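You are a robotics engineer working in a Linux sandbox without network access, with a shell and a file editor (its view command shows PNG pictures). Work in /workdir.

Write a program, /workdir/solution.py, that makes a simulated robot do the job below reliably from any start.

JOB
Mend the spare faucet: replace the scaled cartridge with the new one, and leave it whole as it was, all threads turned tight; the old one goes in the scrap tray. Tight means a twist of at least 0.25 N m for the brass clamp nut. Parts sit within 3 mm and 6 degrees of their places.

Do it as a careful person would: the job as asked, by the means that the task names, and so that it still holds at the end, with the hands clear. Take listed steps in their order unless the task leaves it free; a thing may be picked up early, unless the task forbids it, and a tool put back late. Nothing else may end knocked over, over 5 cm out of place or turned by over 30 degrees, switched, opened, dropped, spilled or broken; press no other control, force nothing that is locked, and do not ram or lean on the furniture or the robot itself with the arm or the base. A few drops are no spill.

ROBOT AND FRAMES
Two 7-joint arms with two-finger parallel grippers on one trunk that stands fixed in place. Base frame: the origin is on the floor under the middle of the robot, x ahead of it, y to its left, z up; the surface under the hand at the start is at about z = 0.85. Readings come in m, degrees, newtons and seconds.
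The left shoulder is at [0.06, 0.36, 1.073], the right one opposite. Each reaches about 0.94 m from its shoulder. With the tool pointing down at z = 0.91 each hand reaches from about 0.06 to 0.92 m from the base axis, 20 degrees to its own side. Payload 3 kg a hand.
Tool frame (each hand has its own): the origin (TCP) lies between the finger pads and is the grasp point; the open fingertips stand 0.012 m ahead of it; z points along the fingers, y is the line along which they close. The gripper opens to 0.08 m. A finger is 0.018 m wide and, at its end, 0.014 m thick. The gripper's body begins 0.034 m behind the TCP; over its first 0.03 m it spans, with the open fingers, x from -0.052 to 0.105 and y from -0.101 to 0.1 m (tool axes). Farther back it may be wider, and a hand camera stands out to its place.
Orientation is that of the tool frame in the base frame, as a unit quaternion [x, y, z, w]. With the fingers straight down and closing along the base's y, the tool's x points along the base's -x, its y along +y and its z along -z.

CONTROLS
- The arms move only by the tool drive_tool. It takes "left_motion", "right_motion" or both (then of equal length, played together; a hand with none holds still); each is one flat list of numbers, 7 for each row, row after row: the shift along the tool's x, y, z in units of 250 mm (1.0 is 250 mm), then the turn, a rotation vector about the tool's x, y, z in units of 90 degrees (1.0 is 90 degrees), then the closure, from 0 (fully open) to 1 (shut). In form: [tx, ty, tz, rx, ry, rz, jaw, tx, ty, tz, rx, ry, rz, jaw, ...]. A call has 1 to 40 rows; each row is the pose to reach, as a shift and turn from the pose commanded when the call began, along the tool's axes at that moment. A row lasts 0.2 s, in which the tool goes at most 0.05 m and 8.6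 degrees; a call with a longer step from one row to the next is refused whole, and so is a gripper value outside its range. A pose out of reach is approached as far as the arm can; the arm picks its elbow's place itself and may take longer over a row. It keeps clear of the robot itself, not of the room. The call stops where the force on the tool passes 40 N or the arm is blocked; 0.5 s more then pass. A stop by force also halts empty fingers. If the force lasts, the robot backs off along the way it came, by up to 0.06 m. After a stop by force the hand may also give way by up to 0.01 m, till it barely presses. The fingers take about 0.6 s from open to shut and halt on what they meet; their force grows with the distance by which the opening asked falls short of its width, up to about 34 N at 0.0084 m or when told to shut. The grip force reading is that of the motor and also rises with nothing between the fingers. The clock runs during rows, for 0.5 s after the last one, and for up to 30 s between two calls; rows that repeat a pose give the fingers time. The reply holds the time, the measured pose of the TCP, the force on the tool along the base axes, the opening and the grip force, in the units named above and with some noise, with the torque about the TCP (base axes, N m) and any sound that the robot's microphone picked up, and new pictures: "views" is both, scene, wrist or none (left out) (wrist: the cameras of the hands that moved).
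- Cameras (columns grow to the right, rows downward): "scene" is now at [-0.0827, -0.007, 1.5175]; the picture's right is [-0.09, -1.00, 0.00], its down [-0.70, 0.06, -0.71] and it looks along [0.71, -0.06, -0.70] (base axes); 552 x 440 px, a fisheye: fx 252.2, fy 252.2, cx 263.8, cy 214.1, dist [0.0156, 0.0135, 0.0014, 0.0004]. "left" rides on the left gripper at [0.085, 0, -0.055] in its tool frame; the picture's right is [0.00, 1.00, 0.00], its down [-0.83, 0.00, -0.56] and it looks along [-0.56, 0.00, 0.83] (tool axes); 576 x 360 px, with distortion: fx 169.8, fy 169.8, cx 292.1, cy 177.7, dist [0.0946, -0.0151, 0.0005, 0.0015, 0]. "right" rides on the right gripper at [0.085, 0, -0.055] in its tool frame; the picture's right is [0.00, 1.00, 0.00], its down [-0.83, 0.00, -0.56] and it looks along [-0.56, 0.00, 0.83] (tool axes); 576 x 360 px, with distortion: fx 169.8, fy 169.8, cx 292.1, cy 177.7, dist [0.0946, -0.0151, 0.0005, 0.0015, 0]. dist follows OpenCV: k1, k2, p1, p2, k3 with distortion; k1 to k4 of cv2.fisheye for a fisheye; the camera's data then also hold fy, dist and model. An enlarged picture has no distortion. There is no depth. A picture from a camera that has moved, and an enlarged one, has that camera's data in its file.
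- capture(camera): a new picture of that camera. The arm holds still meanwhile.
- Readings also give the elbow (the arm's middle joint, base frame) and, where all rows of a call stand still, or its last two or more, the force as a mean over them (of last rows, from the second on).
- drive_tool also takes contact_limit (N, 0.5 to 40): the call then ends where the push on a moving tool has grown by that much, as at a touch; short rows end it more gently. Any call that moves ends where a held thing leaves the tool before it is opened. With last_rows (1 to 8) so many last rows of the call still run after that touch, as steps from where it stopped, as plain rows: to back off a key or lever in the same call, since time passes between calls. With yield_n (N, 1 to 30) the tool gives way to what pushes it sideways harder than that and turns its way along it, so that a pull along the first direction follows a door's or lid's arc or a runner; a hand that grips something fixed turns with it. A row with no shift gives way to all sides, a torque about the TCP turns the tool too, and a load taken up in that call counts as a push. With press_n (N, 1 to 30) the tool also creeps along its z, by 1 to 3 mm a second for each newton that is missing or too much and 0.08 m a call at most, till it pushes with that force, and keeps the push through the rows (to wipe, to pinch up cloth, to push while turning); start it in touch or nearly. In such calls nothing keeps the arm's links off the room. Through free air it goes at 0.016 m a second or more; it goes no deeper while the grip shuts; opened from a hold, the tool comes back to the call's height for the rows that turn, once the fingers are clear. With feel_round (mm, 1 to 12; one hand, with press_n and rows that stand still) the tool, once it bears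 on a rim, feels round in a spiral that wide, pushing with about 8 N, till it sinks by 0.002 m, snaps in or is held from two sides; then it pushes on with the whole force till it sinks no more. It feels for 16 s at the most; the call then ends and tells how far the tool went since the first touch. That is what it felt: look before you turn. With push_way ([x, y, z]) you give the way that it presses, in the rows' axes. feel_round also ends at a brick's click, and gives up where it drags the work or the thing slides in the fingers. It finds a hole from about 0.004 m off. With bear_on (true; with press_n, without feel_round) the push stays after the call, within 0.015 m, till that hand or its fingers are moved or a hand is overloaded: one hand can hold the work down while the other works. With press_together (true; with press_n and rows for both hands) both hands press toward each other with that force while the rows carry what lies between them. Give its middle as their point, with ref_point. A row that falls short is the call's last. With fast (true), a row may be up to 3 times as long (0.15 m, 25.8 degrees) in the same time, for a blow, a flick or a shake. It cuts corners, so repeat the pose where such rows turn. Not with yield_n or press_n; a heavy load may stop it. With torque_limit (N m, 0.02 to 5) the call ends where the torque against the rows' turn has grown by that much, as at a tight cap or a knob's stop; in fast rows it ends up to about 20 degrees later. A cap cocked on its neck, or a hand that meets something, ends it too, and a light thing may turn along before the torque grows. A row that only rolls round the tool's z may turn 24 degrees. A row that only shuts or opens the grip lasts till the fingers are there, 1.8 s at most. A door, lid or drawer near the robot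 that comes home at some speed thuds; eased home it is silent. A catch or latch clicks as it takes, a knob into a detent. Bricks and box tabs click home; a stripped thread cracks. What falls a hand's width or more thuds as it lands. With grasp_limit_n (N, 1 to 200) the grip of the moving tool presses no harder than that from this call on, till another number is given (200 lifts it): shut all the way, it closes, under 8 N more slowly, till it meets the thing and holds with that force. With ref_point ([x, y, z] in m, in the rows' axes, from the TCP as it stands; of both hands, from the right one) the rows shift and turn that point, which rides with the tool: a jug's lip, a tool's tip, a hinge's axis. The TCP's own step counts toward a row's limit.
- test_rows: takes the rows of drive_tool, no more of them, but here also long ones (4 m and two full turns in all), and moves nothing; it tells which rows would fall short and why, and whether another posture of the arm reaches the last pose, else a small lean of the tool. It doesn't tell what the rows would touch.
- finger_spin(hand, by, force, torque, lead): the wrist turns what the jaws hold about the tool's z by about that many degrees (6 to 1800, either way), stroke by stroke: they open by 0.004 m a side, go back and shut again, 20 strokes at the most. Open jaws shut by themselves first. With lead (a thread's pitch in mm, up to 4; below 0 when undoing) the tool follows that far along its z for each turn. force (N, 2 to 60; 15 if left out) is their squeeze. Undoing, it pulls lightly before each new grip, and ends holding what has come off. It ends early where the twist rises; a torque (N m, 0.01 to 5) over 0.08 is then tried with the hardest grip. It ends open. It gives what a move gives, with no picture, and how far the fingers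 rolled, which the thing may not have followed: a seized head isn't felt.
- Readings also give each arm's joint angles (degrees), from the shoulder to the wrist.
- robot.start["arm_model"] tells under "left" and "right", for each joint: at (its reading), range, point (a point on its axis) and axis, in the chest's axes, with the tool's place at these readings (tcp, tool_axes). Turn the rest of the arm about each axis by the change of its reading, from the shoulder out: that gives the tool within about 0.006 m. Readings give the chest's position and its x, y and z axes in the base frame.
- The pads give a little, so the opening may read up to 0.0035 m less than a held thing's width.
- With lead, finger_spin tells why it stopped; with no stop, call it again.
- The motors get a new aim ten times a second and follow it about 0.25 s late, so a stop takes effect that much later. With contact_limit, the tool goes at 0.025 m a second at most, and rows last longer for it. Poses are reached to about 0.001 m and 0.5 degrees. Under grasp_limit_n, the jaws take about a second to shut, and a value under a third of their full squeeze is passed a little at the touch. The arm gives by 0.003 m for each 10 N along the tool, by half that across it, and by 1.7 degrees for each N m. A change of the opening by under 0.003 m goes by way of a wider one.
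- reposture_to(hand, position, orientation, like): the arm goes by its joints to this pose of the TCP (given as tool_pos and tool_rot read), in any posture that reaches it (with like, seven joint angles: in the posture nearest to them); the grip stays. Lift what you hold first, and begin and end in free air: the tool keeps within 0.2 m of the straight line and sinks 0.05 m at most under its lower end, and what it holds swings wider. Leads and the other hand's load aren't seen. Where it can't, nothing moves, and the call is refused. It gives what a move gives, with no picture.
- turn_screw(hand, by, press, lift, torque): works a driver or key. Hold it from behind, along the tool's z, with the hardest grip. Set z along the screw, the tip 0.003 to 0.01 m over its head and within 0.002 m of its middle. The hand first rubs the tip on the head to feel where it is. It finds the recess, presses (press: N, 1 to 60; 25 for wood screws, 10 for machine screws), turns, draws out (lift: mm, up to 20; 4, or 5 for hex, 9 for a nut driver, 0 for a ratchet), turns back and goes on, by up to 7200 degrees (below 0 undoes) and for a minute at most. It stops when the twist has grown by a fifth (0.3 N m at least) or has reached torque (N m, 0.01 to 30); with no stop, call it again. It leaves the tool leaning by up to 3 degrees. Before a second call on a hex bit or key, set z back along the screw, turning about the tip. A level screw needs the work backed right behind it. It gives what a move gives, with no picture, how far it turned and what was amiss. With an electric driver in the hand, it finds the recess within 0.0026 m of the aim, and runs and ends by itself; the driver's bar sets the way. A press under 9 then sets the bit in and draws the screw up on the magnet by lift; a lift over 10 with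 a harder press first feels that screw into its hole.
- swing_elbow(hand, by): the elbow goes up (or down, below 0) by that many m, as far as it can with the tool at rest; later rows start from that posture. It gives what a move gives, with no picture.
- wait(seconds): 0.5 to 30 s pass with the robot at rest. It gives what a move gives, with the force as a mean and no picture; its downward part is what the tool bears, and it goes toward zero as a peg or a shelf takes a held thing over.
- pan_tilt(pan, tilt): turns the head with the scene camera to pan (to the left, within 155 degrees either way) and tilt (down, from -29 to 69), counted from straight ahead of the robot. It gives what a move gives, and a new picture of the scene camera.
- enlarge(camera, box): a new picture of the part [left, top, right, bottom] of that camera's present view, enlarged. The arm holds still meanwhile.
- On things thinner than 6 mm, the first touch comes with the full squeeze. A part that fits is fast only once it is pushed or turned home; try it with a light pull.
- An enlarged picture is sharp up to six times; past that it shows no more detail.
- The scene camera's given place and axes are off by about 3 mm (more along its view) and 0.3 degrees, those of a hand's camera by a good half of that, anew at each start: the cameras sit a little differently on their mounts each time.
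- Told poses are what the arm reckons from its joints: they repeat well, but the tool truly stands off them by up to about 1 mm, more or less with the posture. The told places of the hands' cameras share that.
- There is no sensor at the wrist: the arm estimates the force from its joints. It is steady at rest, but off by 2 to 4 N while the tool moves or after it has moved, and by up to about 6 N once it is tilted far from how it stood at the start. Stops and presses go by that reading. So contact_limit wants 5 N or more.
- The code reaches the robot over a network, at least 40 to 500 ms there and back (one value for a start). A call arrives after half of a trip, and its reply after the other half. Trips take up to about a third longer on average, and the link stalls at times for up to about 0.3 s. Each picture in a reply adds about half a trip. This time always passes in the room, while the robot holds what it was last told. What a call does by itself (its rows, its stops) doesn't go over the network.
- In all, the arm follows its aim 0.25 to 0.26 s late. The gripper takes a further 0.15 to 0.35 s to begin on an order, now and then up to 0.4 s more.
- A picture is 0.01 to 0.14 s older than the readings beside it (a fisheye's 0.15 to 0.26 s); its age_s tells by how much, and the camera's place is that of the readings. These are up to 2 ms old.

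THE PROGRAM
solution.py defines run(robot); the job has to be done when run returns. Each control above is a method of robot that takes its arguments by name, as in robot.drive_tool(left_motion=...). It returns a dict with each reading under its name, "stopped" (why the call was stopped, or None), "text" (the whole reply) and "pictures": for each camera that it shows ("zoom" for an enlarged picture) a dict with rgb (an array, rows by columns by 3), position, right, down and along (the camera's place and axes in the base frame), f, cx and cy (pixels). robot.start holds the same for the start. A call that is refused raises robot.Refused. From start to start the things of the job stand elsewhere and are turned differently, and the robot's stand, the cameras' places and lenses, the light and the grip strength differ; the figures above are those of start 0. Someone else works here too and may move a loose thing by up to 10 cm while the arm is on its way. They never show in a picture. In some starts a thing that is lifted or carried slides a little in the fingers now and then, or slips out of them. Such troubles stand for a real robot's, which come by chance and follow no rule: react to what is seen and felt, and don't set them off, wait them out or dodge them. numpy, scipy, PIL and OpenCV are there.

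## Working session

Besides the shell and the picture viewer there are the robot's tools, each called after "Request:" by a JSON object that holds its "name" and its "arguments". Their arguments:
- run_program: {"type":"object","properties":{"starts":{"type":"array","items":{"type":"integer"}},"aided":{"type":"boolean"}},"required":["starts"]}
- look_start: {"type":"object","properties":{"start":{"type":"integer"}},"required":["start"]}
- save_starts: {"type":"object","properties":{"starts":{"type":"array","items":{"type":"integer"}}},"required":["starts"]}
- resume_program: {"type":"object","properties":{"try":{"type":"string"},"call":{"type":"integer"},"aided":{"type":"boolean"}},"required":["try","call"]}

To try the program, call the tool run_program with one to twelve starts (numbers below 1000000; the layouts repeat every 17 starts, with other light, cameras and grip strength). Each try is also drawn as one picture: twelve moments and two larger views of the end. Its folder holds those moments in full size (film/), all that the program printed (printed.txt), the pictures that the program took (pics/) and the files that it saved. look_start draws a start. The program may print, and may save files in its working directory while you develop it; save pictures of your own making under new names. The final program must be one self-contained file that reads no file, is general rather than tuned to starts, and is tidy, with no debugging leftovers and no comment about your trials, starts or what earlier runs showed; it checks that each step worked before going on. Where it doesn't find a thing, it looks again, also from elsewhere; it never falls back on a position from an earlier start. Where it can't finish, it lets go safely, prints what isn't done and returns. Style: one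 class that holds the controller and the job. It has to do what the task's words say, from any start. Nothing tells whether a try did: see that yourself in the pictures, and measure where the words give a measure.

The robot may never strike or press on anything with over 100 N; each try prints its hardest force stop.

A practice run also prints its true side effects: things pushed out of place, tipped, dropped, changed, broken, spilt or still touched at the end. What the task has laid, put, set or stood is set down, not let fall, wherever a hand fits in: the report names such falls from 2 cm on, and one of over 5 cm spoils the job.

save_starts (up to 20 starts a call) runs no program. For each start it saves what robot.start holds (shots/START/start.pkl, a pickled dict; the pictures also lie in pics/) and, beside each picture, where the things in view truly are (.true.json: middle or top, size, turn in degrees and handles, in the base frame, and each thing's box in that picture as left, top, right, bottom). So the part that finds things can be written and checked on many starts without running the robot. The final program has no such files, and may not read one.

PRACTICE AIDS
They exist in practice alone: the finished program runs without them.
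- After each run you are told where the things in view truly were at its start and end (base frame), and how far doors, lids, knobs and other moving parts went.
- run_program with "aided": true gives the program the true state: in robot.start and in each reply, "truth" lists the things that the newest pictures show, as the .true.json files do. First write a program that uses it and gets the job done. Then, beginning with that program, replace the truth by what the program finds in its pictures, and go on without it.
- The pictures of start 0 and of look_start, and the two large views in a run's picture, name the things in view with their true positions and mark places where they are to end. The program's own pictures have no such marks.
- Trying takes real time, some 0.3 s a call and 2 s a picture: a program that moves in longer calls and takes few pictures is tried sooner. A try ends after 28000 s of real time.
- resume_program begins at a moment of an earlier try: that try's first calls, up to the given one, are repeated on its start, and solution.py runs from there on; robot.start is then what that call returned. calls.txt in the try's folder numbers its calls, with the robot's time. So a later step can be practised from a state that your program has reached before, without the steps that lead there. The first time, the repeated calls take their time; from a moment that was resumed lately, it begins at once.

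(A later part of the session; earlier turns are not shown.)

Request:
{"name": "run_program", "arguments": {"starts": [400,401,402,403,404,405,406,407,408,409,410,411]}}

```text
start 400: the program ran to its end; ended at 737 s after 393 calls; force stops 0; side effects: none; picture: runs/042_start400/film.png
truly, at the start (base frame, m): faucet body middle [0.594, 0.049, 0.907], turned -115.0 degrees; cartridge middle [0.318, 0.189, 0.886], turned 43.0 degrees; chrome cover middle [0.61, 0.082, 0.975], turned -115.0 degrees; faucet lever middle [0.596, 0.054, 1.009], turned -115.0 degrees; spare scrap top [0.62, -0.19, 0.854], turned -90.0 degrees; faucet leaflet middle [0.834, -0.087, 0.983], turned -86.0 degrees; scrap tray middle [0.62, -0.19, 0.865], turned -90.0 degrees; side plate middle [0.425, -0.23, 0.86], turned -90.0 degrees; spares pad middle [0.368, 0.186, 0.853], turned -88.0 degrees
truly, at the end (base frame, m): faucet body middle [0.591, 0.052, 0.907], turned -115.0 degrees; chrome cover middle [0.607, 0.086, 0.975], turned -111.0 degrees; faucet lever middle [0.592, 0.058, 1.009], turned -118.0 degrees; scaled cartridge middle [0.604, -0.19, 0.884], turned -160.0 degrees; spare scrap top [0.62, -0.19, 0.854], turned -90.0 degrees; dish rack middle [0.54, -0.63, 0.913], turned -90.0 degrees; side plate middle [0.425, -0.23, 0.86], turned -90.0 degrees
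the lever slipped out of the fingers; taking the step up again
the new cartridge slipped out of the fingers; taking the step up again
The clamp nut took a twist of 0.86 N m.
the left hand fell short of its aim; taking the step up again
The clamp nut took a twist of 0.74 N m.
The faucet is mended.

start 401: the program ran to its end; ended at 629 s after 323 calls; force stops 0; side effects: none; picture: runs/042_start401/film.png
truly, at the start (base frame, m): faucet body middle [0.738, -0.005, 0.907], turned -63.0 degrees; cartridge middle [0.623, 0.22, 0.88], turned 57.0 degrees; chrome cover middle [0.721, 0.027, 0.975], turned -63.0 degrees; faucet lever middle [0.735, -0.001, 1.009], turned -63.0 degrees; spare scrap top [0.77, -0.24, 0.854], turned -90.0 degrees; spares pad middle [0.54, 0.13, 0.853], turned -90.0 degrees; side plate middle [0.575, -0.28, 0.86], turned -90.0 degrees
truly, at the end (base frame, m): faucet body middle [0.739, -0.004, 0.907], turned -65.0 degrees; cartridge middle [0.723, 0.03, 0.977], turned 54.0 degrees; chrome cover middle [0.723, 0.029, 0.975], turned 166.0 degrees; faucet lever middle [0.736, 0.001, 1.009], turned -64.0 degrees; scaled cartridge middle [0.769, -0.242, 0.884], turned -83.0 degrees; spare scrap top [0.77, -0.24, 0.854], turned -90.0 degrees; side plate middle [0.575, -0.28, 0.86], turned -90.0 degrees
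The clamp nut took a twist of 0.76 N m.
the chrome cover slipped out of the fingers; taking the step up again
The faucet is mended.

start 402: the program ran to its end; ended at 550 s after 301 calls; force stops 0; side effects: none; picture: runs/042_start402/film.png
truly, at the start (base frame, m): faucet body middle [0.771, 0.221, 0.907], turned -84.0 degrees; cartridge middle [0.528, 0.361, 0.88], turned -80.0 degrees; chrome cover middle [0.767, 0.257, 0.975], turned -84.0 degrees; faucet lever middle [0.77, 0.226, 1.009], turned -84.0 degrees; spare scrap top [0.82, -0.09, 0.854], turned -90.0 degrees; side plate middle [0.625, -0.13, 0.86], turned -90.0 degrees; spares pad middle [0.59, 0.28, 0.853], turned -90.0 degrees
truly, at the end (base frame, m): faucet body middle [0.77, 0.221, 0.907], turned -85.0 degrees; cartridge middle [0.767, 0.257, 0.977], turned -122.0 degrees; chrome cover middle [0.767, 0.257, 0.975], turned 17.0 degrees; faucet lever middle [0.769, 0.226, 1.009], turned -86.0 degrees; scaled cartridge middle [0.792, -0.104, 0.884], turned -160.0 degrees; spare scrap top [0.82, -0.09, 0.854], turned -90.0 degrees; spares pad middle [0.59, 0.28, 0.853], turned -90.0 degrees; dish rack middle [0.74, -0.53, 0.913], turned -90.0 degrees
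The clamp nut took a twist of 0.66 N m.
the chrome cover slipped out of the fingers; taking the step up again
The faucet is mended.

start 403: the program ran to its end; ended at 401 s after 253 calls; force stops 0; side effects: none; picture: runs/042_start403/film.png
truly, at the start (base frame, m): faucet body middle [0.568, 0.166, 0.907], turned -91.0 degrees; cartridge middle [0.426, 0.197, 0.886], turned -169.0 degrees; chrome cover middle [0.568, 0.203, 0.975], turned -91.0 degrees; faucet lever middle [0.568, 0.172, 1.009], turned -91.0 degrees; spare scrap top [0.62, -0.09, 0.854], turned -90.0 degrees; scrap tray middle [0.62, -0.09, 0.865], turned -90.0 degrees; spares pad middle [0.387, 0.169, 0.853], turned -77.0 degrees; side plate middle [0.425, -0.13, 0.86], turned -90.0 degrees; faucet leaflet middle [0.851, 0.076, 0.983], turned -85.0 degrees
truly, at the end (base frame, m): faucet body middle [0.567, 0.167, 0.907], turned -92.0 degrees; cartridge middle [0.569, 0.203, 0.977], turned 164.0 degrees; chrome cover middle [0.569, 0.204, 0.975], turned -169.0 degrees; faucet lever middle [0.568, 0.172, 1.009], turned -91.0 degrees; scaled cartridge middle [0.621, -0.092, 0.884], turned -140.0 degrees; spare scrap top [0.62, -0.09, 0.854], turned -90.0 degrees; dish rack middle [0.54, -0.53, 0.913], turned -90.0 degrees
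The clamp nut took a twist of 0.58 N m.
The faucet is mended.

start 404: the program ran to its end; ended at 644 s after 299 calls; force stops 0; side effects: none; picture: runs/042_start404/film.png
truly, at the start (base frame, m): faucet body middle [0.672, 0.083, 0.907], turned -93.0 degrees; cartridge middle [0.419, 0.01, 0.88], turned -131.0 degrees; chrome cover middle [0.674, 0.119, 0.975], turned -93.0 degrees; faucet lever middle [0.673, 0.088, 1.009], turned -93.0 degrees; spare scrap top [0.67, -0.24, 0.854], turned -90.0 degrees; side plate middle [0.475, -0.28, 0.86], turned -90.0 degrees; scrap tray middle [0.67, -0.24, 0.865], turned -90.0 degrees; spares pad middle [0.44, 0.13, 0.853], turned -90.0 degrees
truly, at the end (base frame, m): faucet body middle [0.673, 0.082, 0.907], turned -93.0 degrees; cartridge middle [0.675, 0.119, 0.977], turned -146.0 degrees; chrome cover middle [0.675, 0.119, 0.975], turned -77.0 degrees; faucet lever middle [0.673, 0.088, 1.009], turned -93.0 degrees; scaled cartridge middle [0.668, -0.242, 0.884], turned -112.0 degrees; spare scrap top [0.67, -0.24, 0.854], turned -90.0 degrees; side plate middle [0.475, -0.28, 0.86], turned -90.0 degrees; dish rack middle [0.59, -0.68, 0.913], turned -90.0 degrees
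the clamp nut slipped out of the fingers; taking the step up again
The clamp nut took a twist of 0.75 N m.
The faucet is mended.

start 405: the program ran to its end; ended at 527 s after 283 calls; force stops 0; side effects: none; picture: runs/042_start405/film.png
truly, at the start (base frame, m): faucet body middle [0.638, 0.103, 0.907], turned -82.0 degrees; cartridge middle [0.465, 0.066, 0.88], turned 143.0 degrees; chrome cover middle [0.633, 0.139, 0.975], turned -82.0 degrees; faucet lever middle [0.637, 0.108, 1.009], turned -82.0 degrees; spare scrap top [0.67, -0.19, 0.854], turned -90.0 degrees; side plate middle [0.475, -0.23, 0.86], turned -90.0 degrees; scrap tray middle [0.67, -0.19, 0.865], turned -90.0 degrees; faucet leaflet middle [0.854, -0.083, 0.983], turned -87.0 degrees; spares pad middle [0.44, 0.18, 0.853], turned -90.0 degrees
truly, at the end (base frame, m): faucet body middle [0.638, 0.103, 0.907], turned -83.0 degrees; cartridge middle [0.635, 0.139, 0.977], turned 139.0 degrees; chrome cover middle [0.634, 0.139, 0.975], turned -99.0 degrees; faucet lever middle [0.638, 0.108, 1.009], turned -84.0 degrees; scaled cartridge middle [0.67, -0.193, 0.884], turned -29.0 degrees; spare scrap top [0.67, -0.19, 0.854], turned -90.0 degrees; dish rack middle [0.59, -0.63, 0.913], turned -90.0 degrees; side plate middle [0.475, -0.23, 0.86], turned -90.0 degrees
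the chrome cover slipped out of the fingers; taking the step up again
The clamp nut took a twist of 0.57 N m.
The faucet is mended.

start 406: the program ran to its end; ended at 509 s after 275 calls; force stops 0; side effects: none; picture: runs/042_start406/film.png
truly, at the start (base frame, m): faucet body middle [0.628, 0.126, 0.907], turned -71.0 degrees; cartridge middle [0.432, 0.034, 0.88], turned 57.0 degrees; chrome cover middle [0.616, 0.161, 0.975], turned -71.0 degrees; faucet lever middle [0.626, 0.131, 1.009], turned -71.0 degrees; spare scrap top [0.67, -0.19, 0.854], turned -90.0 degrees; side plate middle [0.475, -0.23, 0.86], turned -90.0 degrees; spares pad middle [0.44, 0.18, 0.853], turned -90.0 degrees; scrap tray middle [0.67, -0.19, 0.865], turned -90.0 degrees
truly, at the end (base frame, m): faucet body middle [0.627, 0.127, 0.907], turned -73.0 degrees; cartridge middle [0.615, 0.162, 0.977], turned 78.0 degrees; chrome cover middle [0.616, 0.162, 0.975], turned 96.0 degrees; faucet lever middle [0.625, 0.132, 1.009], turned -72.0 degrees; scaled cartridge middle [0.669, -0.189, 0.884], turned -131.0 degrees; spare scrap top [0.67, -0.19, 0.854], turned -90.0 degrees; dish rack middle [0.59, -0.63, 0.913], turned -90.0 degrees; side plate middle [0.475, -0.23, 0.86], turned -90.0 degrees
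The clamp nut took a twist of 0.67 N m.
The faucet is mended.

start 407: the program ran to its end; ended at 471 s after 276 calls; force stops 0; side effects: none; picture: runs/042_start407/film.png
truly, at the start (base frame, m): faucet body middle [0.6, 0.055, 0.907], turned -98.0 degrees; cartridge middle [0.406, 0.17, 0.886], turned -97.0 degrees; chrome cover middle [0.605, 0.092, 0.975], turned -98.0 degrees; faucet lever middle [0.601, 0.061, 1.009], turned -98.0 degrees; spare scrap top [0.67, -0.24, 0.854], turned -90.0 degrees; scrap tray middle [0.67, -0.24, 0.865], turned -90.0 degrees; side plate middle [0.475, -0.28, 0.86], turned -90.0 degrees; faucet leaflet middle [0.882, -0.098, 0.983], turned -98.0 degrees; spares pad middle [0.43, 0.146, 0.853], turned -92.0 degrees
truly, at the end (base frame, m): faucet body middle [0.598, 0.056, 0.907], turned -98.0 degrees; chrome cover middle [0.603, 0.092, 0.975], turned -102.0 degrees; faucet lever middle [0.599, 0.062, 1.009], turned -98.0 degrees; scaled cartridge middle [0.669, -0.242, 0.884], turned -132.0 degrees; spare scrap top [0.67, -0.24, 0.854], turned -90.0 degrees; side plate middle [0.475, -0.28, 0.86], turned -90.0 degrees; dish rack middle [0.59, -0.68, 0.913], turned -90.0 degrees
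The clamp nut took a twist of 0.83 N m.
The faucet is mended.

start 408: the program ran to its end; ended at 529 s after 304 calls; force stops 0; side effects: none; picture: runs/042_start408/film.png
truly, at the start (base frame, m): faucet body middle [0.704, 0.053, 0.907], turned -93.0 degrees; cartridge middle [0.46, 0.06, 0.862], turned -74.0 degrees; chrome cover middle [0.706, 0.09, 0.975], turned -93.0 degrees; faucet lever middle [0.704, 0.059, 1.009], turned -93.0 degrees; spare scrap top [0.77, -0.24, 0.854], turned -90.0 degrees; spares pad middle [0.536, 0.127, 0.853], turned -75.0 degrees; side plate middle [0.575, -0.28, 0.86], turned -90.0 degrees
truly, at the end (base frame, m): faucet body middle [0.703, 0.053, 0.907], turned -92.0 degrees; cartridge middle [0.704, 0.09, 0.977], turned 92.0 degrees; chrome cover middle [0.704, 0.09, 0.975], turned -105.0 degrees; faucet lever middle [0.703, 0.059, 1.009], turned -93.0 degrees; scaled cartridge middle [0.771, -0.241, 0.884], turned 2.0 degrees; spare scrap top [0.77, -0.24, 0.854], turned -90.0 degrees; side plate middle [0.575, -0.28, 0.86], turned -90.0 degrees
the left hand fell short of its aim; taking the step up again
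The clamp nut took a twist of 0.76 N m.
The faucet is mended.

start 409: the program ran to its end; ended at 470 s after 279 calls; force stops 0; side effects: none; picture: runs/042_start409/film.png
truly, at the start (base frame, m): faucet body middle [0.749, 0.098, 0.907], turned -72.0 degrees; cartridge middle [0.524, -0.013, 0.88], turned 89.0 degrees; chrome cover middle [0.737, 0.133, 0.975], turned -72.0 degrees; faucet lever middle [0.747, 0.103, 1.009], turned -72.0 degrees; spare scrap top [0.77, -0.24, 0.854], turned -90.0 degrees; spares pad middle [0.54, 0.13, 0.853], turned -90.0 degrees; side plate middle [0.575, -0.28, 0.86], turned -90.0 degrees; scrap tray middle [0.77, -0.24, 0.865], turned -90.0 degrees
truly, at the end (base frame, m): faucet body middle [0.748, 0.098, 0.907], turned -72.0 degrees; cartridge middle [0.738, 0.132, 0.977], turned 99.0 degrees; chrome cover middle [0.737, 0.132, 0.975], turned 26.0 degrees; faucet lever middle [0.747, 0.103, 1.009], turned -72.0 degrees; scaled cartridge middle [0.77, -0.241, 0.884], turned -98.0 degrees; spare scrap top [0.77, -0.24, 0.854], turned -90.0 degrees; side plate middle [0.575, -0.28, 0.86], turned -90.0 degrees
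The clamp nut took a twist of 0.64 N m.
The faucet is mended.

start 410: the program ran to its end; ended at 475 s after 278 calls; force stops 0; side effects: none; picture: runs/042_start410/film.png
truly, at the start (base frame, m): faucet body middle [0.616, 0.058, 0.907], turned -105.0 degrees; cartridge middle [0.472, -0.066, 0.88], turned -41.0 degrees; chrome cover middle [0.626, 0.093, 0.975], turned -105.0 degrees; faucet lever middle [0.618, 0.063, 1.009], turned -105.0 degrees; spare scrap top [0.67, -0.24, 0.854], turned -90.0 degrees; spares pad middle [0.44, 0.13, 0.853], turned -90.0 degrees; side plate middle [0.475, -0.28, 0.86], turned -90.0 degrees; scrap tray middle [0.67, -0.24, 0.865], turned -90.0 degrees; faucet leaflet middle [0.898, -0.106, 0.983], turned -85.0 degrees
truly, at the end (base frame, m): faucet body middle [0.616, 0.058, 0.907], turned -105.0 degrees; cartridge middle [0.626, 0.093, 0.977], turned -102.0 degrees; chrome cover middle [0.625, 0.093, 0.975], turned -104.0 degrees; faucet lever middle [0.618, 0.063, 1.009], turned -104.0 degrees; scaled cartridge middle [0.666, -0.242, 0.884], turned -144.0 degrees; spare scrap top [0.67, -0.24, 0.854], turned -90.0 degrees; side plate middle [0.475, -0.28, 0.86], turned -90.0 degrees; dish rack middle [0.59, -0.68, 0.913], turned -90.0 degrees
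The clamp nut took a twist of 0.69 N m.
The faucet is mended.

start 411: the program ran to its end; ended at 413 s after 249 calls; force stops 0; side effects: none; picture: runs/042_start411/film.png
truly, at the start (base frame, m): faucet body middle [0.654, 0.175, 0.907], turned -96.0 degrees; cartridge middle [0.524, 0.14, 0.88], turned -133.0 degrees; chrome cover middle [0.658, 0.211, 0.975], turned -96.0 degrees; faucet lever middle [0.655, 0.18, 1.009], turned -96.0 degrees; spare scrap top [0.67, -0.14, 0.854], turned -90.0 degrees; scrap tray middle [0.67, -0.14, 0.865], turned -90.0 degrees; side plate middle [0.475, -0.18, 0.86], turned -90.0 degrees; faucet leaflet middle [0.857, 0.044, 0.983], turned -88.0 degrees; spares pad middle [0.44, 0.23, 0.853], turned -90.0 degrees
truly, at the end (base frame, m): faucet body middle [0.654, 0.174, 0.907], turned -96.0 degrees; cartridge middle [0.657, 0.211, 0.977], turned -163.0 degrees; chrome cover middle [0.657, 0.211, 0.975], turned -94.0 degrees; faucet lever middle [0.654, 0.18, 1.009], turned -96.0 degrees; scaled cartridge middle [0.656, -0.143, 0.884], turned 0.0 degrees; spare scrap top [0.67, -0.14, 0.854], turned -90.0 degrees; dish rack middle [0.59, -0.58, 0.913], turned -90.0 degrees; spares pad middle [0.44, 0.23, 0.853], turned -90.0 degrees; side plate middle [0.475, -0.18, 0.86], turned -90.0 degrees
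The clamp nut took a twist of 0.67 N m.
The faucet is mended.
```

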